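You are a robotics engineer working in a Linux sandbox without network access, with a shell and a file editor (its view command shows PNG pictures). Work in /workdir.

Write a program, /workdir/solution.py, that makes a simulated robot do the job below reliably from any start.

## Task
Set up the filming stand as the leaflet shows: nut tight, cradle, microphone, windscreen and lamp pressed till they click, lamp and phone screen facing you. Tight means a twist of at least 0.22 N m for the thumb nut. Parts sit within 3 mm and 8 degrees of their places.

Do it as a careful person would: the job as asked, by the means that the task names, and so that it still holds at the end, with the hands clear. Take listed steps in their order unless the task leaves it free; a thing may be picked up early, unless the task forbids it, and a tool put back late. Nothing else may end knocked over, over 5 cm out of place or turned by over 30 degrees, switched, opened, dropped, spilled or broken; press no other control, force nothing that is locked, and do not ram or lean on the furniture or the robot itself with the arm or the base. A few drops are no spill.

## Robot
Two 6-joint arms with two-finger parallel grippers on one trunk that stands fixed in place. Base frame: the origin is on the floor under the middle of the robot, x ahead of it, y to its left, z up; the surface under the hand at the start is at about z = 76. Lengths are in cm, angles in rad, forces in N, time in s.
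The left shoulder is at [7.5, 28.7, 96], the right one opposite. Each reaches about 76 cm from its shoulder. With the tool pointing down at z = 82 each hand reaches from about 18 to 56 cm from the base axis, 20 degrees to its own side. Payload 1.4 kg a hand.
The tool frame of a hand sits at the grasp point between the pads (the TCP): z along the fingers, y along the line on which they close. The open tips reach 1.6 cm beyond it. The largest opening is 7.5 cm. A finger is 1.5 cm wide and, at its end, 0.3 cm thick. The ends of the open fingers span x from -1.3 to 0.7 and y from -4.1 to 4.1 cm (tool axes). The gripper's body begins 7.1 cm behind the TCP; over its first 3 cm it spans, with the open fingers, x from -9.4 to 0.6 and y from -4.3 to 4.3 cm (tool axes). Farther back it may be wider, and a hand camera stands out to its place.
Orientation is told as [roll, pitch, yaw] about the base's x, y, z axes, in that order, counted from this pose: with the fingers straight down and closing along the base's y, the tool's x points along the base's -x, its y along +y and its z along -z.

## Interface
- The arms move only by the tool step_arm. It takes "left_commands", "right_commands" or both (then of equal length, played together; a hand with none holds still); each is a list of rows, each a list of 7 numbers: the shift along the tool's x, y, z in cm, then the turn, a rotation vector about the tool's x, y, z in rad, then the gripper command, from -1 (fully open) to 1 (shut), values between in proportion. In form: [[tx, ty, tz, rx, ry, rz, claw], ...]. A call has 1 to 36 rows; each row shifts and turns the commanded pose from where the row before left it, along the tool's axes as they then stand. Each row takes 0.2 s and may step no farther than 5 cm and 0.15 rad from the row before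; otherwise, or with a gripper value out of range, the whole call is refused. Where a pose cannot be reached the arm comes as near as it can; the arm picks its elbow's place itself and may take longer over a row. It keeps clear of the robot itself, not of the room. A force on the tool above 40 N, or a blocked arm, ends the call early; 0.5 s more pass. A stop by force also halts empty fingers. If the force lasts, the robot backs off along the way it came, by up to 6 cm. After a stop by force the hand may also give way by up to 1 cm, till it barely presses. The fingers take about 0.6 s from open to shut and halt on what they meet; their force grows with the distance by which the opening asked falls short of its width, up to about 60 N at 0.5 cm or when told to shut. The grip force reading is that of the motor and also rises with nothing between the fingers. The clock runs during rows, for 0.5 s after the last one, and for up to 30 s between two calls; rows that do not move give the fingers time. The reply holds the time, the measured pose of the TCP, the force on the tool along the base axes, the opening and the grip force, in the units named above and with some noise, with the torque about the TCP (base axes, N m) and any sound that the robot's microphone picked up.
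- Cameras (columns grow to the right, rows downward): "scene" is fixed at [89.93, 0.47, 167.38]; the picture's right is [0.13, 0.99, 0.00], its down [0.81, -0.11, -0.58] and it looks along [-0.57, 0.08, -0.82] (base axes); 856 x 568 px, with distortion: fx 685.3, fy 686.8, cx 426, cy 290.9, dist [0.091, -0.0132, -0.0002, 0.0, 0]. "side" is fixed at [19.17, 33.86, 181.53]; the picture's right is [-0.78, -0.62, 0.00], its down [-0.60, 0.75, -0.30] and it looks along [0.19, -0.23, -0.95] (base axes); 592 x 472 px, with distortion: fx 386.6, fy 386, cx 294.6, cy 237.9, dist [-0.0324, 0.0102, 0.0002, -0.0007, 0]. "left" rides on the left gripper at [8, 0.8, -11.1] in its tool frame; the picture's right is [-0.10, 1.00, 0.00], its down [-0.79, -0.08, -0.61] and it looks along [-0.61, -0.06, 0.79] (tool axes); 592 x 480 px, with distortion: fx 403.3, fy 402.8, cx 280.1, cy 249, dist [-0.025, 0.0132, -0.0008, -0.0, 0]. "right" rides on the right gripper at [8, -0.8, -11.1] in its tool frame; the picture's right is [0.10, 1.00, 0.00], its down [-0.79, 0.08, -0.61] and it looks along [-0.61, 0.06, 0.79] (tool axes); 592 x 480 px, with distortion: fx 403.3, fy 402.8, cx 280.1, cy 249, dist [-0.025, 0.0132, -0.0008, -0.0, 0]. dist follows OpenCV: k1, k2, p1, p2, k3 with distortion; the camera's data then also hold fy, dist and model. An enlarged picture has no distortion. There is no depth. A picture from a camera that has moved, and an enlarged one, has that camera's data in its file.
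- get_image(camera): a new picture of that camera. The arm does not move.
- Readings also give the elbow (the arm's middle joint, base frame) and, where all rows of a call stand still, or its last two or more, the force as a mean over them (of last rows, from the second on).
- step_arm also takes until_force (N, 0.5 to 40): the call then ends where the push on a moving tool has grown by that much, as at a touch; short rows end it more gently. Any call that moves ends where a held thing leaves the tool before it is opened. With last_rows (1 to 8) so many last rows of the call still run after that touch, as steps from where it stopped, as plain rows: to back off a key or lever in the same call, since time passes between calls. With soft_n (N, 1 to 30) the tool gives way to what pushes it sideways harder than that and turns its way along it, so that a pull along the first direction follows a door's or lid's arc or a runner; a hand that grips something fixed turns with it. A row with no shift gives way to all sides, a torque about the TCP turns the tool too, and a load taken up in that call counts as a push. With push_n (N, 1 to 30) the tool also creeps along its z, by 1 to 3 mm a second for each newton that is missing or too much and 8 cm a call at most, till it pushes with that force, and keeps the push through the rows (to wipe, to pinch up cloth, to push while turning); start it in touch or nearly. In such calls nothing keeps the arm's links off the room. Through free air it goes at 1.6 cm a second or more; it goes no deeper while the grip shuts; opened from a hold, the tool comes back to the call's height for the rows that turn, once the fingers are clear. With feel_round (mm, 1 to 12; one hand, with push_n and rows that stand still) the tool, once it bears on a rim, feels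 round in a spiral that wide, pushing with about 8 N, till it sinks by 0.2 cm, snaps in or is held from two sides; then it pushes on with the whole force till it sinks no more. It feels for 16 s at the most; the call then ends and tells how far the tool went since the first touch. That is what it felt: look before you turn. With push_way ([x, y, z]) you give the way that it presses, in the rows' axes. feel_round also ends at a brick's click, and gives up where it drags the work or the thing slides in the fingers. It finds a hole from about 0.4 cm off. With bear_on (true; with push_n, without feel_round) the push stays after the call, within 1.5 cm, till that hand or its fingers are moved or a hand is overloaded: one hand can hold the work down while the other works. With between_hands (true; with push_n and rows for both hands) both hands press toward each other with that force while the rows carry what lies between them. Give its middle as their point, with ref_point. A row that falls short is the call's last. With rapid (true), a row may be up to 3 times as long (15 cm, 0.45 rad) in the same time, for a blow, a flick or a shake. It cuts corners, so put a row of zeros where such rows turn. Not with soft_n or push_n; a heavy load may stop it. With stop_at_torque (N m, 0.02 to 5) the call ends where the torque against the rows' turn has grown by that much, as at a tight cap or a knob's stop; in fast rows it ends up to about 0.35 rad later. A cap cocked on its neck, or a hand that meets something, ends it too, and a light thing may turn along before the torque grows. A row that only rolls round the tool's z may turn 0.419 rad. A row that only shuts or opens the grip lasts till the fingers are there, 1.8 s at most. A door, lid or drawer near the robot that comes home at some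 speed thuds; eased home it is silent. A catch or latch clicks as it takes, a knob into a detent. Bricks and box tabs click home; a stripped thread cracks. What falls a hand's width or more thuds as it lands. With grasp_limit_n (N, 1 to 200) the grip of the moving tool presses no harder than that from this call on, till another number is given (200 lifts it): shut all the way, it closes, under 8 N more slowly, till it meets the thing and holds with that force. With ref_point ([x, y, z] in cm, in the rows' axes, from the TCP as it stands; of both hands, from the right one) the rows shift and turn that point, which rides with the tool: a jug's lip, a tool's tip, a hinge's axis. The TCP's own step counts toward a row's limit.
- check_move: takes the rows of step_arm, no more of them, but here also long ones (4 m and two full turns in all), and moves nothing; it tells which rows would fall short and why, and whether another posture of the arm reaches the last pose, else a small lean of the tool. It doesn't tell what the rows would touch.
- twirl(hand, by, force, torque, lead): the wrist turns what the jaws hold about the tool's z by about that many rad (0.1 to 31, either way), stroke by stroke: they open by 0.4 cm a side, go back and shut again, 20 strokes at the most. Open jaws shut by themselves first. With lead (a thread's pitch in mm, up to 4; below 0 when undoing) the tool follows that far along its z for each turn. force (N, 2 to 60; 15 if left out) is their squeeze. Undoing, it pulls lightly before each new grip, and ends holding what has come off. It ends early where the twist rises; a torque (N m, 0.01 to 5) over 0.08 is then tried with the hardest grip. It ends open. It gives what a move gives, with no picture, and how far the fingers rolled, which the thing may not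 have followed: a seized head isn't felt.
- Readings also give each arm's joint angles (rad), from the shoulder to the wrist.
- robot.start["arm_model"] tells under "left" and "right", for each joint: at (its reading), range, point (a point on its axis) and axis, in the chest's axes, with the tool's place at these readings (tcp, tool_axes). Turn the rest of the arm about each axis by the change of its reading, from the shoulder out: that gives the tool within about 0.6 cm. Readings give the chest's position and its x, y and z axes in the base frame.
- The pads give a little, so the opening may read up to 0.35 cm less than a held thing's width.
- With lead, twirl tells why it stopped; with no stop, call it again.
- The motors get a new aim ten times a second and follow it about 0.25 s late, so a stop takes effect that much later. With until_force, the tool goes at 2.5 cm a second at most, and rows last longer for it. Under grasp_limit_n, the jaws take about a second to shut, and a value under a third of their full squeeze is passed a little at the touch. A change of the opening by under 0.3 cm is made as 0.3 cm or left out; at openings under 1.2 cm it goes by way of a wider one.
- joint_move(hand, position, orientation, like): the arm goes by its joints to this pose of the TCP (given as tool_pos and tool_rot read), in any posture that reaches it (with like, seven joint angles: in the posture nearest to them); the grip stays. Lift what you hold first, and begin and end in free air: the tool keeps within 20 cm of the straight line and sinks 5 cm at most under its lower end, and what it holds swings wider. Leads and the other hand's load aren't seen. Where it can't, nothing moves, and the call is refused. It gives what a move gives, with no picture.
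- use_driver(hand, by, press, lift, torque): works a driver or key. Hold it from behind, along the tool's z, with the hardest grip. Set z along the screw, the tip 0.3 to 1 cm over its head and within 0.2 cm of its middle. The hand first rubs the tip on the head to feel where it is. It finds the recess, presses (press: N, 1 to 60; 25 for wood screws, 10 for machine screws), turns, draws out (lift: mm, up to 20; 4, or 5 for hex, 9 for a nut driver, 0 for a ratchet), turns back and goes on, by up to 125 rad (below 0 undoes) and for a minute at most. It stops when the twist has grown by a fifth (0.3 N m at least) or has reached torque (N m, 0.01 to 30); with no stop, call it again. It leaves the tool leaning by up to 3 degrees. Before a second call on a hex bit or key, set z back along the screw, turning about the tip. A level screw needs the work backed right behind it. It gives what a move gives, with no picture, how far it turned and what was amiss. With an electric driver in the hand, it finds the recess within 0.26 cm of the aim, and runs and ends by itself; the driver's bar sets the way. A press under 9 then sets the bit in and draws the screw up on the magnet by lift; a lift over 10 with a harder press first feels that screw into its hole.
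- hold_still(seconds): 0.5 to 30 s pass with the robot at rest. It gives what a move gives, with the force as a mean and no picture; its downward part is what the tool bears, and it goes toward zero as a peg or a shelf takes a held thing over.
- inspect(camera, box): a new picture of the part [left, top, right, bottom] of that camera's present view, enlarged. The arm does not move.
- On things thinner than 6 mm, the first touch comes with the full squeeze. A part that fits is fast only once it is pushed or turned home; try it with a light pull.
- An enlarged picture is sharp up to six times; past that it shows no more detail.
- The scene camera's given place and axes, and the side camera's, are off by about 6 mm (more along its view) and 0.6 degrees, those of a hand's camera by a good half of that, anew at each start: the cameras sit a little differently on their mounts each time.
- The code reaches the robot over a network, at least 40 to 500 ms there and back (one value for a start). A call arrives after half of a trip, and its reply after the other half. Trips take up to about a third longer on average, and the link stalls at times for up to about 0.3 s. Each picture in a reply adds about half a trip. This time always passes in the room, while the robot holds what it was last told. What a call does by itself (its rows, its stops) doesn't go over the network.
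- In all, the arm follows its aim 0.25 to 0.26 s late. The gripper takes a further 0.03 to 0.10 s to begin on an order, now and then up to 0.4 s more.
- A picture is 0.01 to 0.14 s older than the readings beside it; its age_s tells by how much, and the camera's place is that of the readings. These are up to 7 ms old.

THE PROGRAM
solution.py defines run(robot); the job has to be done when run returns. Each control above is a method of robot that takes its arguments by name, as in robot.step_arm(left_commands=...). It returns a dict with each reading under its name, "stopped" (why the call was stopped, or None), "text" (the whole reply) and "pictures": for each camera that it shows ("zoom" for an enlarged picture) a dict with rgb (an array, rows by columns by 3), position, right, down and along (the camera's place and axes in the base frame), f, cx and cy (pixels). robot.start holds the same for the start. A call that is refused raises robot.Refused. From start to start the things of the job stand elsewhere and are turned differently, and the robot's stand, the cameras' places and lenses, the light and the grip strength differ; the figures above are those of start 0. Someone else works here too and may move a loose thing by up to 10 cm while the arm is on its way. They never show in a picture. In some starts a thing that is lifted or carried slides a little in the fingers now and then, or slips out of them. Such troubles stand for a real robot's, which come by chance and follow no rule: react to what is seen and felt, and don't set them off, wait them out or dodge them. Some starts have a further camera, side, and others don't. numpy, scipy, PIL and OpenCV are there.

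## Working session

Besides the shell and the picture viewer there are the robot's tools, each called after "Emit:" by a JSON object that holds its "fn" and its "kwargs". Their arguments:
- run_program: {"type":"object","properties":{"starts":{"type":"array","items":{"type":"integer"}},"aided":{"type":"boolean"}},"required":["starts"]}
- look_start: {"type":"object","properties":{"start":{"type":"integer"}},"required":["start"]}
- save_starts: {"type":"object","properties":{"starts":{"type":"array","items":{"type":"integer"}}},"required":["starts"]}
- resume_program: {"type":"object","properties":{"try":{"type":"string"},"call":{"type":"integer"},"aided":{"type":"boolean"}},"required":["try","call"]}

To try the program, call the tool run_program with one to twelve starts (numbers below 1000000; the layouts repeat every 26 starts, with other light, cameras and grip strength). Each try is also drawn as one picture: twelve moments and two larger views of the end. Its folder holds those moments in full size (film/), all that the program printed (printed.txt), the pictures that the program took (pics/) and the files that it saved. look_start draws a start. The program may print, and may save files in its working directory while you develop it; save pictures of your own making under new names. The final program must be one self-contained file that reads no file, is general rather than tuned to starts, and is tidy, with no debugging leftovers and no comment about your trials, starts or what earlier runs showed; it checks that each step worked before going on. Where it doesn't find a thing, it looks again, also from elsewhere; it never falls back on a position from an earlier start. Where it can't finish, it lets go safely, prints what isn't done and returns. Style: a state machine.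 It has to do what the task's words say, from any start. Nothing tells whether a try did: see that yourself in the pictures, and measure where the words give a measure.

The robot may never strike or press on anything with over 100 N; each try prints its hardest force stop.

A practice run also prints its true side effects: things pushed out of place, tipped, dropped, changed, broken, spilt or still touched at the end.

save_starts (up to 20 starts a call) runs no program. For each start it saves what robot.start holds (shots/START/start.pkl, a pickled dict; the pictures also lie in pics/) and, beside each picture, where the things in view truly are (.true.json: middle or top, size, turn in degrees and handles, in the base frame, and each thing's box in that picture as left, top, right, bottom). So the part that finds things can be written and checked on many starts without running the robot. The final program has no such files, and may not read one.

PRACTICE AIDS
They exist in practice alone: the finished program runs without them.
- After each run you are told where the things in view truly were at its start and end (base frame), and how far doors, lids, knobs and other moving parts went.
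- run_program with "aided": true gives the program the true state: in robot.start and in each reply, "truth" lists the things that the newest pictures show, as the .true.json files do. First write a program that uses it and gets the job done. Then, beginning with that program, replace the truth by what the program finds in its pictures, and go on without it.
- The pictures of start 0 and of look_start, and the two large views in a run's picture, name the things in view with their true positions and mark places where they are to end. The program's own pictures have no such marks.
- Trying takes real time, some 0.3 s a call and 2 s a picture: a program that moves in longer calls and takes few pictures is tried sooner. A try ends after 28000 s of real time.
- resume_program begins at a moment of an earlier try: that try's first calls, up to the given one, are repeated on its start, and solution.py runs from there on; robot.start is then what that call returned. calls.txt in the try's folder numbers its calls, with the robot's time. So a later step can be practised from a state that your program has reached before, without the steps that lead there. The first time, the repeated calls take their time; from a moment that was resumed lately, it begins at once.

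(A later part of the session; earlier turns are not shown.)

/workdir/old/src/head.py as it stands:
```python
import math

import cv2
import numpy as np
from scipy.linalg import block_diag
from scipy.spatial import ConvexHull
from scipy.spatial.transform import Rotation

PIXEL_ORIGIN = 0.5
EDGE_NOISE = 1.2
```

```bash
cd /workdir && cat src/job.py
```

```text
# ---------------------------------------------------------------- the job

STILL = (0.02, 0.4)  # doubts (cm, degrees) of any part, then of a resting one and of a held one, ever wider
RESTING = [([0.25, 0.25, 0.04], [1, 1, 4]), ([0.9, 0.9, 0.2], [6, 6, 14])]
HELD = [(0.12, 2.5), (0.45, 10), (0.8, [10, 30, 10])]
PITCH, TIGHT = 0.175, 0.38  # the nut's thread, and the twist (N m, with the wrist's friction) at which it is left
PHASE = np.linspace(0, math.pi, 21)[1:]
WIGGLE = (pose(0.35 * np.sin(PHASE)[:, None] * np.c_[np.cos(5 * PHASE), np.sin(5 * PHASE), 0 * PHASE])
          @ turn(Z, 2.5 * np.sin(PHASE) * np.sin(7 * PHASE)))


class Job:
    """The state machine: each state does its work, checks it and returns the next state."""

    def __init__(self, robot):
        self.world = World(robot)
        self.todo, self.grasps, self.setbacks, self.checks = list(STEPS), {}, 0, 0
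        self.begin_step()

    def run(self, state):
        while state:
            try:
                state = state()
            except (Setback, self.world.robot.Refused) as trouble:
                print(f'{self.step.part if self.todo else "at the end"}: {trouble}')
                self.setbacks += 1
                state = self.recover if self.setbacks < 10 and self.todo else self.finish if self.setbacks < 14 else None
        print('Not done: ' + ', '.join(step.part for step in self.todo) if self.todo else 'The stand is set up.')

    def begin_step(self):
        self.move, self.shunned, self.setbacks, self.plans = None, [], 0, 0
        for arm in self.world.arms.values():
            arm.clicked = False

    @property
    def step(self):
        return self.todo[0]

    @property
    def thing(self):
        return self.world.things[self.step.part]

    def seats(self, step):
        """The poses in which a part is home."""
        return self.world.things[step.on].T @ step.seat @ turn(Z, np.arange(step.turns) * 360 / step.turns)

    def above(self, height, like=None):
        """The pose this far over the seat that is turned most like the part."""
        seats = self.seats(self.step)
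        return seats[angle_between(seats, self.thing.T if like is None else like).argmin()] @ pose(height * Z)

    def offset(self):
        return apply(inv(self.above(0)), self.thing.position)

    def is_in(self, height, within=0.2):
        """Whether the part stands on its seat's axis, no higher than this."""
        (x, y, z), tilt = self.offset(), angle_between(self.above(0), self.thing.T)
        return math.hypot(x, y) < within and -0.5 < z < height + within and tilt < self.step.sway + 180 / self.step.turns * (self.step.turns > 2)

    # -------- moves that several states share

    def go(self, arm, T):
        goal = arm.joints_for(T)
        if arm.sweep(goal - arm.q) > 0.5:
            arm.travel(free_way(self.world, arm, goal))

    def park(self, arm):
        T = tool_pose([20, 36 * arm.sign, 101], -12 * arm.sign, 15)
        if length(arm.hand.position - T[:3, 3]) > 4:
            self.go(arm, T)

    def vantage(self, arm, T, load=None):
        """The pose near a given one from which the hand has the most room to come or go."""
        poses = np.array([raised(backed(T, 0 if load else back), up) for back, up in ((2, 2), (0, 3), (3, 0), (1, 1), (0, 1.5), (0, 0))])
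        q = arm.joints_for(poses)
        room = clearance(arm.placed(q, arm.width), self.world.obstacles([load]), 2.0)
        return poses[np.argmax(room - np.arange(len(poses)) * 0.15 - 20 * np.maximum(0.06 - arm.chain.margin(q), 0))]

    def sight(self, arm, doubts, others=0, at_seat=False):
        """Measures the part anew, with this hand's camera and so many others."""
        world, thing = self.world, self.thing
        point, holder = thing.position if at_seat else apply(thing.T, thing.shape.middle), world.holder(thing)
        views = world.look([arm.side] + world.watchers(thing, point, arm.side)[:others], point, 5.5, thing)
        quality, turned = world.measure(thing, views, doubts, holder.hand.T if holder else None)
        if turned:
            raise Setback('it lies the other way round')
        if quality < 0.35 and others < 3:
            self.sight(arm, doubts + (HELD if holder else RESTING)[1:], 3, at_seat)
        elif quality < 0.35:
            if not holder:
                world.missing.add(thing)
            raise Setback('it does not show where it was')

    def reach_for(self, arm, grasp):
        """Brings the open fingers round the part; tells whether it lay as it was thought to."""
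        thing, doubts = self.thing, HELD if self.world.holder(self.thing) else RESTING
        planned = thing.T @ grasp.T
        arm.grip(grasp.width + PLAY)
        self.go(arm, self.vantage(arm, backed(planned, grasp.depth)))
        self.sight(arm, doubts, 1)
        for back in (grasp.depth - 0.7, 0):
            target = thing.T @ grasp.T
            if length(target[:3, 3] - planned[:3, 3]) > 0.8 or angle_between(target, planned) > 6:
                return False
            arm.settle(backed(target, back), within=0.2, degrees=2, tries=2)
            self.sight(arm, [STILL, doubts[0]])
        arm.settle(thing.T @ grasp.T, within=0.15, degrees=2, tries=3)
        return True

    def hold(self, arm, grasp):
        """Shuts the fingers on the part and checks that they have it."""
        arm.grip(0, self.step.squeeze)
        if not max(grasp.width - 1.1, 0.3) < arm.width < grasp.width + 0.35:
            raise Setback('the fingers missed it')
        self.thing.put(arm.hand, self.thing.T).loosen(*HELD[0], arm.hand.T)

    def let_go(self, arm, grasp, parent, play=PLAY):
        """Opens the fingers and backs away."""
        self.thing.put(parent, self.thing.T)
        arm.grip(grasp.width + play)
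        self.back_off(arm, grasp.depth)

    def back_off(self, arm, depth):
        out = backed(arm.hand.T, depth)
        path = np.vstack([arm.line(out, 0.8), arm.joints_for(self.vantage(arm, out))])
        arm.follow(path[np.r_[True, np.minimum.accumulate(arm.chain.margin(path[1:])) > 0.02]])

    def carry(self, arm, T):
        """Takes the held part to a pose, or to somewhat above it."""
        self.park(self.world.other(arm))
        self.go(arm, self.vantage(arm, T @ inv(self.thing.value), self.thing))

    def steer(self, arm, T, **limits):
        """Brings the held part to a pose."""
        arm.settle(T @ inv(self.thing.value), self.thing.position, **limits)

    def bear(self, arm, force, shifts):
        """Presses the held part down where it is, while it is shifted about."""
        poses = self.above(self.offset()[2]) @ shifts @ inv(self.thing.value)
        arm.follow(arm.joints_for(poses), arm.winding(-force * Z, self.thing.position))

    def sink(self, arm, floor):
        """Lowers the held part toward a height over its seat, and wiggles it where it sticks."""
        for _ in range(8):
            aim = max(self.offset()[2] - 1.5, floor - 0.2)
            arm.follow(arm.line(self.above(aim) @ inv(self.thing.value), 0.25), 0)
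            stuck = self.offset()[2]
            if stuck > aim + 0.35 or aim < floor:
                for force in (2.0, 4.0):
                    if self.offset()[2] > max(floor + 0.08, stuck - 0.3):
                        self.bear(arm, force, WIGGLE)
                if self.offset()[2] > stuck - 0.3 or self.offset()[2] < floor + 0.15:
                    break
        if arm.load.any():
            self.bear(arm, 0.5, pose(np.zeros((2, 3))))

    def snug(self, arm):
        """Twists the nut with a firm grip; tells whether it bore the twist that makes it tight."""
        arm.grip(0, 45)
        axis, twists = pose(self.thing.position), [0.0]
        while len(twists) < 20 and np.mean(twists[-2:]) < TIGHT:
            wound = arm.winding(np.zeros(3), axis[:3, 3], -min(25 + 8 * len(twists), 52) * Z)
            arm.follow(arm.joints_for(axis @ turn(Z, [-0.6, -1.2]) @ inv(axis) @ arm.hand.T), wound)
            twists.append(arm.torque[2])
        arm.follow([arm.q], 0)
        return np.mean(twists[-2:]) >= TIGHT

    # -------- states

    def survey(self):
        world = self.world
        pictures = world.robot.start['pictures']
        views = [View(pictures[name], world.lenses[name].camera) for name in world.fixed + list(HANDS)]
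        if not world.find_board(views):
            raise Setback('the board is not in sight')
        for arm, view in zip(world.arms.values(), views[-2:]):
            world.learn([view], arm.fingers)
        for arm in world.arms.values():
            self.park(arm)
        world.find([world.things[name] for name in LOOSE], world.look(world.lenses))
        return self.plan

    def plan(self):
        world, step, thing = self.world, self.step, self.thing
        self.plans += 1
        if self.plans > 30:
            return self.finish
        if thing in world.missing:
            return self.search
        if step.fasten == 'tighten' and self.is_in(step.snug) and not world.holder(thing):
            return self.tighten
        if thing.name not in self.grasps:
            self.grasps[thing.name] = usable_grasps(thing, world.arms['left'])
        seats = raised(self.seats(step), step.snug * (step.fasten == 'tighten'))
        self.move = Route(world, step, self.grasps[thing.name], seats, self.shunned).solve()
        if not world.holder(thing):
            return self.pick
        return self.seat if not self.move.onward else self.hand_over if self.move.aloft else self.set_down

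    def search(self):
        world = self.world
        for arm in world.arms.values():
            self.park(arm)
        world.find([self.thing], world.look(world.lenses))
        if self.thing in world.missing:
            raise Setback('it is not in sight')
        return self.plan

    def pick(self):
        arm, grasp = self.move.hold
        self.park(self.world.other(arm))
        if not self.reach_for(arm, grasp):
            self.back_off(arm, 1.0)
            return self.plan
        self.hold(arm, grasp)
        if self.step.fasten == 'press' and self.is_in(self.step.snug):
            return self.press
        arm.follow(arm.line(raised(arm.hand.T, LIFT), 0.6))
        self.sight(arm, HELD, 1)
        return self.plan

    def hand_over(self):
        (giver, given), (taker, taken) = self.move.hold, self.move.onward.hold
        self.park(taker)
        self.go(giver, self.move.goal @ inv(self.thing.value))
        if not self.reach_for(taker, taken):
            self.back_off(taker, 1.0)
            return self.plan
        self.hold(taker, taken)
        giver.grip(given.width + PLAY)
        self.back_off(giver, given.depth)
        self.sight(taker, HELD, 1)
        return self.plan

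    def set_down(self):
        (arm, grasp), goal = self.move.hold, self.move.goal
        self.carry(arm, raised(goal, 1.5))
        self.sight(arm, HELD)
        self.steer(arm, raised(goal, 0.6), within=0.2, tries=2)
        arm.follow(arm.line(raised(goal, -0.1) @ inv(self.thing.value), 0.25), 0)
        self.let_go(arm, grasp, self.world.board)
        self.world.rest(self.thing, goal)
        self.sight(arm, RESTING)
        return self.plan

    def seat(self):
        step, arm, height = self.step, self.move.hold.arm, self.step.entry
        self.world.things['foot'].loosen([0.05, 0.05, 0], [0, 0, 0.4])
        self.carry(arm, self.above(height + 1.0, self.move.goal))
        self.sight(arm, HELD, 1, True)
        for attempt in range(4):
            self.steer(arm, self.above(height + 0.3), tries=3)
            self.sight(arm, [STILL, *HELD], 2, True)
            self.steer(arm, self.above(height + 0.25), tries=2)
            self.sink(arm, step.snug)
            self.sight(arm, [(0.05, 1.0), *HELD[1:]], 1, True)
            if self.is_in(step.snug):
                return getattr(self, step.fasten or 'release')
            height = self.offset()[2]
        raise Setback('it does not go into its place')

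    def press(self):
        thing, arm, force = self.thing, self.move.hold.arm, 3
        home, newton = arm.joints_for(raised(arm.hand.T, -self.offset()[2])), arm.winding(-Z, thing.position)
        while not arm.clicked and force < 27:
            force += 3
            arm.follow([home] * 3, np.outer(force - np.arange(3)[::-1], newton))
        arm.follow([home] * 6, np.outer(np.linspace(force, 1, 7)[1:], newton))
        if not arm.clicked:
            self.sight(arm, HELD, 1, True)
            raise Setback('it did not click')
        thing.put(arm.hand, self.above(0))
        return self.release

    def tighten(self):
        """Runs the nut down with a grip so light that the fingers slip once it bears on the bar."""
        world, nut, bar, foot = self.world, self.thing, self.world.things['bar'], self.world.things['foot']
        if world.holder(nut):
            self.let_go(*self.move.hold, foot)
        hold, headings = widest_stroke(world, nut)
        (arm, grasp), turns = hold, turn(Z, np.linspace(headings[0], headings[-1], 2 + int(np.ptp(headings) / 7)))
        self.move, middle = Move(hold, nut.T, False, None), len(turns) // 2
        stroke = lambda: pose(nut.position) @ turns @ grasp.T
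        self.park(world.other(arm))
        nut.put(foot, pose(nut.position) @ turns[middle])
        if not self.reach_for(arm, grasp):
            raise Setback('it is not on its thread')
        lead, at = PITCH * np.ptp(headings) / 360, middle
        for count in range(1, int(1.6 / lead)):
            arm.follow(arm.joints_for(stroke()[at::-1]))
            arm.grip(0, 9)
            arm.follow(arm.joints_for(raised(stroke(), -0.1)), 0)
            twist, at = arm.torque[2], len(turns) - 1
            nut.put(foot, raised(nut.T, -lead))
            if count % 5 == 0 or self.offset()[2] < 0.12:
                bar.loosen(0.03, [3, 0.5, 1], foot.T @ STEPS[1].seat)
                self.sight(arm, [([0.03, 0.03, 0.15], 0.5)], 1)
            arm.grip(grasp.width + 1.1)
            if self.offset()[2] < (0.12 if twist > 0.16 or count % 5 == 0 else 0.0):
                arm.follow(arm.joints_for(stroke()[:middle - 1:-1]))
                if self.snug(arm):
                    return self.release
                arm.grip(grasp.width + 1.1)
                at = max(middle - 3, 0)
        raise Setback('it does not run down its thread')

    def release(self):
        (arm, grasp), step = self.move.hold, self.step
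        self.let_go(arm, grasp, self.world.things[step.on], 0.8)
        self.sight(arm, [(0.1, [step.sway / 2, 2, 2]), (0.5, 10)], 1, True)
        if not self.is_in(step.sway / 70, 0.25):
            raise Setback('it did not stay in its place')
        self.todo.pop(0)
        self.begin_step()
        return self.plan if self.todo else self.check

    def check(self):
        """Looks the whole stand over, and takes up again any step that no longer holds."""
        world = self.world
        for arm in world.arms.values():
            self.park(arm)
        self.checks += 1
        views = world.look(world.lenses, world.things['nut'].position + 3 * Z, 19.0)
        for step in STEPS:
            self.todo.insert(0, step)
            if world.measure(self.thing, views, [(0.05, 1.0), (0.5, 8)])[0] < 0.2 < world.shown(self.thing, views):
                world.missing.add(self.thing)
            elif self.is_in(0, 0.3):
                self.todo.pop(0)
        self.todo.reverse()
        return self.plan if self.todo and self.checks < 3 else None

    def recover(self):
        """Takes stock of what the hands hold, and brings them out of tight places."""
        world, thing = self.world, self.thing
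        holder = world.holder(thing)
        if self.move:
            self.shunned.append((self.move.hold.arm, self.move.hold.grasp.T))
        if holder:
            holder.grip(0, self.step.squeeze)
            if holder.width < 0.3:
                world.missing.add(thing.put(world.board, thing.T))
        for arm in world.arms.values():
            if arm is world.holder(thing):
                over_seat = length(self.offset()[:2]) < 2
                rise = min(self.step.entry + 1.5 - self.offset()[2] if over_seat else LIFT, world.board.position[2] + 20 - thing.position[2])
                if rise > 0.5:
                    arm.follow(arm.line(raised(arm.hand.T, rise), 0.5))
            elif clearance(arm.placed(arm.q[None], arm.width), world.obstacles(), 2.5)[0] < 2.5:
                arm.grip(min(max(arm.width, self.move.hold.grasp.width if self.move else 0) + 0.8, OPEN))
                self.back_off(arm, 3.5)
        self.move = None
        return self.plan

    def finish(self):
        """Gives up: puts down what is held and takes the hands away."""
        world = self.world
        holder = self.todo and world.holder(self.thing)
        if holder:
            drop = apply(self.thing.T, self.thing.shape.cloud)[:, 2].min() - world.board.position[2]
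            with contextlib.suppress(Setback):
                holder.follow(holder.line(raised(holder.hand.T, -drop), 0.5), 0)
            self.let_go(holder, Grasp(None, holder.width, 0), world.board)
        for arm in world.arms.values():
            self.park(arm)


def run(robot):
    job = Job(robot)
    job.run(job.survey)
```

```bash
cd /workdir && cat src/head.py src/kin.py src/parts.py src/hand.py src/grasp.py
```

```text
"""Sets up the filming stand with two soft arms.

Every thing, camera and arm has a pose in one shared estimate (Belief), which is corrected by fitting the
things' edges to pictures (Fit). Arm drives a hand to a true pose against its joints' friction, Planner picks
grasps and ways, and Job is the state machine that works through the leaflet. Lengths are in cm.
"""
import contextlib
import itertools
import math
from collections import namedtuple

import cv2
import numpy as np
from scipy.spatial import ConvexHull, cKDTree
from scipy.spatial.transform import Rotation

HANDS = ('left', 'right')
X, Y, Z = np.eye(3)
TOOL_DOWN = np.diag([-1.0, 1.0, -1.0])


# ---------------------------------------------------------------- geometry (all of it takes stacks as well)

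def skew(v):
    K = np.zeros(np.shape(v) + (3,))
    K[..., [2, 0, 1], [1, 2, 0]] = v
    return K - K.swapaxes(-1, -2)


def rot(vector):
    """Rotation matrix of a rotation vector."""
    K, half_turns = skew(vector), np.linalg.norm(vector, axis=-1)[..., None, None] / math.pi
    return np.eye(3) + np.sinc(half_turns) * K + 0.5 * np.sinc(half_turns / 2) ** 2 * K @ K


def rotvec(matrix):
    return Rotation.from_matrix(matrix).as_rotvec()


def pose(position=(0, 0, 0), rotation=np.eye(3)):
    T = np.zeros(np.broadcast_shapes(np.shape(position)[:-1], np.shape(rotation)[:-2]) + (4, 4))
    T[..., :3, :3], T[..., :3, 3], T[..., 3, 3] = rotation, position, 1
    return T


def turn(axis, degrees):
    """Pose of a turn about an axis through the origin."""
    return pose(rotation=rot(np.radians(degrees)[..., None] * axis))


def inv(T):
    R = T[..., :3, :3].swapaxes(-1, -2)
    return pose(-(R @ T[..., :3, 3:])[..., 0], R)


def apply(T, points):
    """Points moved by a pose; a stack of poses gives a stack of point lists."""
    shift = T[..., :3, 3] if T.ndim == 2 or np.ndim(points) == 1 else T[..., None, :3, 3]
    return np.asarray(points, float) @ T[..., :3, :3].swapaxes(-1, -2) + shift


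def screw(twist):
    """Pose reached along a twist (shift at the origin, rotation vector)."""
    K, angle = skew(twist[..., 3:]), np.linalg.norm(twist[..., 3:], axis=-1)[..., None, None] + 1e-4
    V = np.eye(3) + (1 - np.cos(angle)) / angle ** 2 * K + (angle - np.sin(angle)) / angle ** 3 * K @ K
    return pose((V @ twist[..., :3, None])[..., 0], rot(twist[..., 3:]))


def adjoint(T):
    """Takes twists from a pose's own axes to those that it is given in."""
    A = np.zeros((6, 6))
    A[:3, :3] = A[3:, 3:] = T[:3, :3]
    A[:3, 3:] = skew(T[:3, 3]) @ T[:3, :3]
    return A


def between(A, B, shares):
    """Poses on the straight way from A to B."""
    shares = np.asarray(shares, float)[..., None]
    spin = rotvec(B[:3, :3] @ A[:3, :3].T)
    return pose(A[:3, 3] + shares * (B[:3, 3] - A[:3, 3]), rot(shares * spin) @ A[:3, :3])


def angle_between(A, B):
    cosine = ((A[..., :3, :3] * B[..., :3, :3]).sum((-1, -2)) - 1) / 2
    return np.degrees(np.arccos(np.clip(cosine, -1, 1)))


def length(v):
    return np.linalg.norm(v, axis=-1)


def unit(v):
    return np.asarray(v, float) / np.maximum(length(v), 1e-12)[..., None]


def wrap(angle):
    return (angle + math.pi) % (2 * math.pi) - math.pi


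def tool_pose(position, heading=0.0, lean=0.0, roll=0.0):
    """Tool that leans from straight down toward the heading and is then rolled about its z (degrees)."""
    return pose(position) @ turn(Z, heading) @ turn(-Y, lean) @ pose(rotation=TOOL_DOWN) @ turn(Z, roll)


class Chain:
    """Kinematics of one arm, from the robot's own arm model."""
    USED = [0, 1, 3, 4, 5, 6]

    def __init__(self, model, chest):
        self.zero = np.array(model['at'])[self.USED]
        self.limits = np.array(model['range'])[self.USED]
        self.points = np.array(model['point'])[self.USED] + chest
        self.axes = unit(np.array(model['axis'])[self.USED])
        u, _, vt = np.linalg.svd(np.array(model['tool_axes']).T)
        self.tool = pose(np.array(model['tcp']) + chest, u @ vt)
        a, b = self.axes[4:]
        self.wrist = self.points[4] + a * np.linalg.lstsq(np.c_[a, -b], self.points[5] - self.points[4], rcond=None)[0][0]

    def links(self, q):
        """The motion of each link from the model's posture."""
        R = rot((q - self.zero)[..., None] * self.axes)
        links = pose(self.points - (R @ self.points[..., None])[..., 0], R)
        for k in range(1, 6):
            links[..., k, :, :] = links[..., k - 1, :, :] @ links[..., k, :, :]
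        return links

    def forward(self, q):
        return self.links(q)[..., 5, :, :] @ self.tool

    def twists(self, q):
        """The tool's twist for each joint's turn, as columns."""
        links = self.links(q)
        axes = (links[:, :3, :3] @ self.axes[..., None])[..., 0]
        points = (links[:, :3, :3] @ self.points[..., None])[..., 0] + links[:, :3, 3]
        return np.c_[np.cross(points, axes), axes].T

    def inverse(self, T):
        """Joint angles for a tool pose, elbow up; the elbow comes out straight where it is out of reach."""
        p, w = self.points, self.axes
        radial = np.cross(w[1], Z)
        flat = lambda v: v @ radial - 1j * v[..., 2]
        motion = T @ inv(self.tool)
        wrist = apply(motion, self.wrist) - p[0]
        swing = wrap(np.arctan2(wrist[..., 1], wrist[..., 0]) - math.atan2(radial[1], radial[0]))
        back = rot(-swing[..., None] * Z)
        wrist, R = (back @ wrist[..., None])[..., 0] + p[0], back @ motion[..., :3, :3]
        pitch = np.angle(flat(R @ w[5]) / flat(w[5]))
        reach = flat(wrist - p[1]) - flat(self.wrist - p[3]) * np.exp(1j * pitch)
        upper, fore = flat(p[2] - p[1]), flat(p[3] - p[2])
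        cosine = (abs(reach) ** 2 - abs(upper) ** 2 - abs(fore) ** 2) / (2 * abs(upper * fore))
        elbow = np.arccos(np.clip(cosine, -1, 1)) - np.angle(fore / upper)
        shoulder = np.angle(reach / (upper + fore * np.exp(1j * elbow)))
        R = rot(-pitch[..., None] * w[1]) @ R
        yaw = np.arctan2(R @ w[5] @ np.cross(w[4], w[5]), R @ w[5] @ w[5])
        spun = rot(-yaw[..., None] * w[4]) @ R @ w[4]
        roll = np.arctan2(spun @ np.cross(w[5], w[4]), spun @ w[4])
        q = self.zero + np.stack([swing * w[0][2], shoulder, elbow, pitch - shoulder - elbow, yaw, roll], -1)
        return self.limits.mean(1) + wrap(q - self.limits.mean(1))

    def margin(self, q):
        """How far the joints keep from their ends, the elbow from straight and the wrist from its lock (rad)."""
        room = np.minimum(q - self.limits[:, 0], self.limits[:, 1] - q) - [0, 0, 0, 0, 0.2, 0]
        return np.minimum(room.min(-1), 0.6 * (q[..., 2] - 0.25))


# ---------------------------------------------------------------- the kit (z is up from each part's base)

POST, RING = np.array([2.8, 0, 0]), np.array([-2.8, 0, 1.43])  # on the foot
UPRIGHT = turn(-Y, 90)  # stands a slab on its edge, its face toward -x
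EGG = np.array([[1.65 * math.sin(a) * (1 - 0.22 * math.cos(a)), -2.5 * math.cos(a)] for a in np.arange(16) * math.pi / 8])


def wedge(near, far, depth):
    return np.array([[depth, far], [-depth, near], [-depth, -near], [depth, -far]]) / 2


def board_shape():
    shape = Shape(1.0).loft(box((-17, 17), (-43, 43), (-0.9, 0)), METAL)
    for y in (7, -9):
        shape.loft(prism(rectangle(5.95, 0.95), [(0, 0), (0, 0.93), (0.1, 1.03)]), WOOD, pose([-12, y, 0]), base=METAL)
    for T, outline, hole in ((pose([-4, -22, 0]), rectangle(3.2, 4.4), rectangle(1.13, 1.13)),
                             (pose([-4, 18, 0]), rectangle(3.2, 3.2), circle(0.47))):
        shape.loft(prism(outline, [(0, 0), (0, 1.21)]), WOOD, T, base=METAL).mark(hole, 1.21, DARK, METAL, T)
    shape.loft(prism(rectangle(9.2, 2.8), [(0, 0), (0, 2.2)]), WOOD, pose([7.5, -32, 0]), base=METAL)
    return shape.loft(lathe([(2.17, 0), (2.17, 1.18)]), WOOD, pose([7, 30, 0]), base=METAL)


def foot_shape():
    T = pose(POST)
    shape = Shape().loft(prism(rectangle(12, 19, 1.82), rounded(0, 1.43, 0.16)), DARK)
    shape.loft(lathe([(1.99, 1.43), (1.99, 1.82), (1.29, 2.23)]), DARK, T, base=DARK)
    shape.loft(lathe([(1.29, 2.23), (1.29, 5.97), (1.19, 6.07)]), DARK, T, base=DARK)
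    shape.loft(prism(wedge(1.88, 1.15, 1.42), [(0, 6.07), (0, 6.76), (0.1, 7.03)]), METAL, T, base=DARK)
    shape.loft(lathe([(0.59, 7.03), (0.59, 9.0)]), METAL, T, base=METAL)
    shape.loft(prism(rectangle(0.545, 1.0), [(0, 9.2), (0, 11.25), (0.08, 11.4)]), METAL, T, base=METAL)
    rim = prism(EGG, [(-0.37, 0), (-0.37, 0.4), (-0.05, 0.4), (-0.05, 0), (0.3, 0)])
    return shape.loft(rim, [RED, RED, RED, DARK], pose(RING), solid=False, base=DARK)


def remote_shape():
    return Shape().loft(prism(EGG, [(0, 0), (0, 1.17)]), LIGHT).mark(circle(0.8) + [0, 0.71], 1.24, RED, LIGHT)


def bar_shape():
    outline = np.array([[1.5, -15.9], [1.5, 11.3], [0.8, 11.9], [-0.8, 11.9], [-1.5, 11.3], [-1.5, -15.9]])
    shape = Shape().loft(prism(outline, [(0, 0), (0, 1)]), METAL)
    shape.mark(wedge(2.01, 1.26, 1.48), 1, DARK, METAL).mark(rectangle(1.15, 1.15) + [0, -13.47], 1, DARK, METAL)
    for radius, inside, outside in ((1.06, RED, METAL), (0.55, METAL, RED), (0.435, DARK, METAL)):
        shape.mark(circle(radius) + [0, 10.5], 1.02, inside, outside)
    return shape


def nut_shape():
    return Shape().loft(lathe([(1.61, 0), (1.73, 0.12), (1.73, 1.4), (1.61, 1.52)]), RED).mark(circle(0.62), 1.52, DARK, METAL)


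def cradle_shape():
    shape = Shape().loft(prism(rectangle(1.59, 7.9), [(0, 0), (0, 3.16)]), DARK).mark(rectangle(0.92, 7.28), 3.16, DARK, METAL)
    return shape.loft(prism(rectangle(1.11, 1.11), [(0.07, -0.91), (0, -0.66), (0, 0)]), METAL)


def microphone_shape():
    body = lathe([(0.95, 0), (1.03, 0.08), (1.03, 3.02), (1.03, 3.33), (1.03, 3.94), (0.95, 4.02)])
    shape = Shape().loft(body, [DARK, DARK, RED, DARK, DARK]).loft(lathe([(0.29, -0.9), (0.36, -0.71), (0.36, 0)]), METAL)
    return shape.loft(lathe([(0.8, 4.02), (0.8, 5.78), (0.52, 6.22)]), METAL, base=DARK)


def windscreen_shape():
    return Shape().loft(lathe([(1.5, 0), (1.7, 0.3), (1.7, 2.19), (1.55, 3.1), (1.09, 3.77), (0.05, 4.0)]), RED)


def phone_shape():
    T = pose(7.35 * Z) @ UPRIGHT
    shape = Shape().loft(prism(rectangle(14.7, 7.2, 0.33, 3), rounded(-0.4, 0.4, 0.31)), RED, T)
    return shape.mark(rectangle(14.0, 6.95), 0.4, DARK, RED, T)


def lamp_shape():
    T = pose(11.35 * Z) @ UPRIGHT
    outer = [(7.72, -0.96), (7.92, -0.88), (8.0, -0.68), (8.0, 0.39), (8.0, 0.65), (7.88, 0.94), (7.59, 1.06)]
    rings = lathe([(5.89, -0.96), *outer, *[(13.61 - r, z) for r, z in outer[::-1]]], 64)
    shape = Shape(0.8).loft(rings, [DARK] * 4 + [LIGHT] * 7 + [DARK] * 3, T, solid=False, creases=False)
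    for k in range(0, 64, 4):
        shape.solid(rings[[1, 3, 5, 7, 8, 10, 12, 14]][:, [k, (k + 4) % 64]].swapaxes(0, 1), T)
    return shape.loft(lathe([(1.18, 0), (1.18, 3.2)]), DARK)


# ---------------------------------------------------------------- the robot's own shapes

FINGER = np.array([  # sections from root to tip: pad and back on the camera's side, then back and pad on the far side
    [(0.70, 0.23, -5.20), (0.52, 2.62, -5.56), (-6.73, 1.20, -5.09), (-6.73, 0.34, -5.09)],
    [(0.70, 0.05, -1.50), (0.51, 0.76, -1.07), (-3.30, 0.50, -1.32), (-3.30, 0.10, -1.32)],
    [(0.59, 0.00, 0.35), (0.48, 0.51, 0.42), (-1.87, 0.30, 0.25), (-1.87, 0.01, 0.25)],
    [(0.43, 0.00, 1.66), (0.50, 0.27, 1.69), (-0.61, 0.20, 1.66), (-0.61, 0.01, 1.66)]])
FINGER_ROOT = np.array([[(0.8, 0.3, -7.0), (0.8, 3.0, -7.0), (-9.4, 2.4, -7.0), (-9.4, 0.3, -7.0)],
                        [(0.8, 0.3, -5.7), (0.8, 3.0, -5.7), (-9.4, 2.4, -5.7), (-9.4, 0.3, -5.7)], FINGER[0]])
OPEN = 7.5


def finger_shape(side):
    rings, root = (r[:, ::side] * [1, side, 1] for r in (FINGER, FINGER_ROOT))
    shape = Shape(0.45).loft(rings, METAL, solid=False, creases=False)
    for k in range(len(rings) - 1):
        shape.solid(rings[k:k + 2])
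    shape.grain = 1.0
    return shape.solid(root)


def palm_shape(camera):
    """Rail, motor and camera, in the tool's frame."""
    shape = Shape(1.0).solid(box((-9.2, 0.6), (-4.3, 4.3), (-9.0, -7.1))).solid(box((-10.0, -7.0), (-1.8, 1.8), (-12.0, -8.8)))
    shape.solid(rod((-4.4, 0, -8.8), (-4.4, 0, -21.0), 3.2))
    shape.solid(box((-1.1, 1.1), (-1.1, 1.1), (-2.3, -0.1)), camera)
    return shape.solid(rod((-2, 0, -11.8), apply(camera, -1.8 * Z), 0.6))


def link_shapes(chain):
    """Upper arm, forearm and wrist housing, where they lie in the arm model's posture."""
    _, shoulder, elbow, pitch = chain.points[:4]
    across, outward = chain.axes[1], unit(chain.points[4] - chain.wrist)
    fore = unit(pitch - elbow)
    upper = Shape(2.5).solid(rod(shoulder, elbow, 4.2))
    forearm = Shape(2.0).solid(rod(elbow + 5 * np.cross(fore, across), pitch, 3.8)).solid(rod(elbow - 4 * across, elbow + 4 * across, 5.5))
    housing = Shape(1.2).solid(rod(pitch - 3.8 * across, pitch + 3.8 * across, 3.5))
    housing.solid(rod(chain.wrist + 3.3 * outward, chain.wrist + 9.5 * outward, 3.3))
    return upper, forearm, housing.solid(rod(pitch, chain.wrist + 5.5 * outward, 3.2))


# ---------------------------------------------------------------- the leaflet's steps, and how each part can be held

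Grasp = namedtuple('Grasp', 'T width cost depth slack', defaults=[3.5, 0.0])  # T is the tool's pose in the part's frame
Step = namedtuple('Step', 'part on seat turns entry snug sway squeeze fasten')
LYING = turn(Y, 90)
RESTS = dict(remote=pose(), nut=pose(), windscreen=pose(),
             cradle=pose([-1.58, 0, 0.795]) @ LYING, microphone=pose([-2.0, 0, 1.03]) @ LYING)
STEPS = [  # seat on the part that bears it; turns that look alike; heights at which it meets and binds; tilt allowed; grip
    Step('remote', 'foot', pose(RING), 1, 0.4, 0.0, 6, 20, None),
    Step('bar', 'foot', pose(POST + 6.07 * Z), 1, 5.33, 0.0, 18, 60, None),
    Step('nut', 'foot', pose(POST + 7.05 * Z), 24, 4.35, 1.05, 6, 20, 'tighten'),
    Step('cradle', 'bar', pose([0, -13.47, 1]), 2, 0.85, 0.58, 6, 45, 'press'),
    Step('microphone', 'bar', pose([0, 10.5, 1]), 24, 0.85, 0.5, 6, 45, 'press'),
    Step('windscreen', 'microphone', pose(3.6 * Z), 24, 2.65, 1.5, 7, 12, 'press'),
    Step('phone', 'cradle', pose(0.35 * Z), 1, 2.8, 0.0, 6, 40, None),
    Step('lamp', 'foot', pose(POST + 9.0 * Z), 1, 2.4, 1.2, 6, 50, 'press')]
LEANS = (-30, -15, 0, 12, 24, 34, 44)


def pinch(point, heading, lean, roll=0.0, deep=1.0):
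    """The tool's pose with a point between its pads, this deep from their tips."""
    return tool_pose(point, heading, lean, roll) @ pose([0.1 + 0.3 * max(deep - 0.6, 0), 0, deep - 1.66])


def low_pinch(point, heading, lean, deep=0.6, tilt=0.0, width=0.0):
    """A pinch above a point, with the lower fingertip down at its height; tilt leans the hand toward one finger."""
    T = pose(point) @ turn(Z, heading) @ turn(X, tilt) @ pinch((0, 0, 0), 0, lean, deep=deep)
    tips = np.vstack([(FINGER.reshape(-1, 3) + Y * (width / 2 + 0.6)) * [1, side, 1] for side in (1, -1)])
    rise = point[2] - apply(T, tips)[:, 2].min()
    return pose(-rise * T[:3, 2] / -T[2, 2] if tilt else rise * Z) @ T


def lean_cost(lean):
    return (max(lean - 20, 0) / 35) ** 2 + (min(lean, 0) / 35) ** 2


def remote_grasps():
    for heading, slant, lean in itertools.product((90, -90), (0, -15, 15), LEANS):
        yield Grasp(low_pinch([0, 0.45, 0.48], heading + slant, lean, 0.45), 3.31 + 0.015 * abs(slant), lean_cost(lean) + 0.4 * abs(slant))


def round_grasps(width, floor):
    for heading, lean in itertools.product(range(0, 360, 15), LEANS):
        yield Grasp(low_pinch([0, 0, floor], heading, lean, 0.7), width, lean_cost(lean))


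def bar_grasps():
    for y, heading, lean in itertools.product((-5, -2.5, 0, 2.5), (90, -90), LEANS):
        yield Grasp(pinch([0, y, 0.5], heading, lean), 3.0, lean_cost(lean) + 0.1 * abs(y + 1))
    for y, heading, roll in itertools.product((-9, -6, -3.5, 3.5, 6), (-40, -20, 0, 20, 40), (90, -90)):
        yield Grasp(pinch([0, y, 0.5], heading, 90, roll, 1.2), 1.0, 0.5 + 0.1 * abs(y + 1))


def cradle_grasps():
    lying = inv(RESTS['cradle'])
    for y, heading, lean in itertools.product((-3.7, -3.35, -1.9, 1.9, 3.35, 3.7), (90, -90), LEANS):
        yield Grasp(lying @ low_pinch([0, y, 0.25], heading, lean), 3.16, lean_cost(lean) + 0.03 * y * y + 2 * (abs(y) > 3.5))
    for y, heading, lean, tilt in itertools.product((-2.2, 2.2), (90, -90), (0, 24), (-16, 16)):
        yield Grasp(lying @ low_pinch([0, y, 0.2], heading, lean, tilt=tilt, width=3.5), 3.5, 6.0)
    for y, heading, lean in itertools.product((-2.6, 0, 2.6), (90, -90), range(-90, 91, 15)):
        yield Grasp(pinch([0, y, 1.9], heading, lean), 1.59, 0.4 * abs(y))


def microphone_grasps():
    lying = inv(RESTS['microphone'])
    for x, heading, lean in itertools.product((-0.6, 0.6, 1.4), (0, 180), (-40, *LEANS)):
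        yield Grasp(lying @ low_pinch([x, 0, 0.22], heading, lean, 0.8), 2.06, 0.5 * lean_cost(lean) + 0.3 * abs(x))
    for x, heading, lean, tilt in itertools.product((-0.6, 1.0), (0, 180), (-20, 0, 24), (-18, 18)):
        yield Grasp(lying @ pose(1.03 * Z) @ turn(X, tilt) @ pose(-1.03 * Z) @ low_pinch([x, 0, 0.66], heading, lean, 0.5), 2.06, 3.0)
    for heading, lean in itertools.product((-25, 25, 155, 205), (-20, 0, 24, 40)):
        yield Grasp(lying @ low_pinch([0.3, 0, 0.22], heading, lean, 0.8), 2.9, 6.0)


def phone_grasps():
    points = [(y, z) for y in (-1.6, 1.6) for z in (3.0, 7.3, 10.3)] + [(0, 12.4)]
    for (y, z), heading, lean in itertools.product(points, (90, -90), range(-150, 181, 20)):
        yield Grasp(pinch([0, y, z], heading, lean, deep=1.5), 0.8, 0.1 * math.hypot(y, z - 7.3))
    for z, heading, lean in itertools.product((7.3, 10.0, 12.5), (0, 180), range(-30, 91, 20)):
        yield Grasp(pinch([0, 0, z], heading, lean), 7.2, 2.0 + 0.1 * abs(z - 7.3))


def lamp_grasps():
    for hour in (0, 1, 2, 3, 4, 5, 7, 8, 9, 10, 11):
        dial, cost = pose(11.35 * Z) @ turn(X, 30 * hour), 1.2 * abs(math.sin(hour * math.pi / 6))
        for heading, lean in itertools.product((90, -90), range(-60, 61, 15)):
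            yield Grasp(dial @ pinch([0, 0, 6.8], heading, lean, deep=1.2), 2.02, cost + 0.3)
        for heading, roll in itertools.product((-30, -20, -10, 0, 10, 20, 30), (90, -90)):
            yield Grasp(dial @ pinch([0, 0, 6.75], heading, 90, roll, 0.6) @ pose(0.5 * X), 2.5, cost + 0.5)


GRASPS = dict(remote=remote_grasps, bar=bar_grasps, nut=lambda: round_grasps(3.46, 0.3), cradle=cradle_grasps,
              microphone=microphone_grasps, windscreen=lambda: round_grasps(3.4, 0.6), phone=phone_grasps, lamp=lamp_grasps)
```

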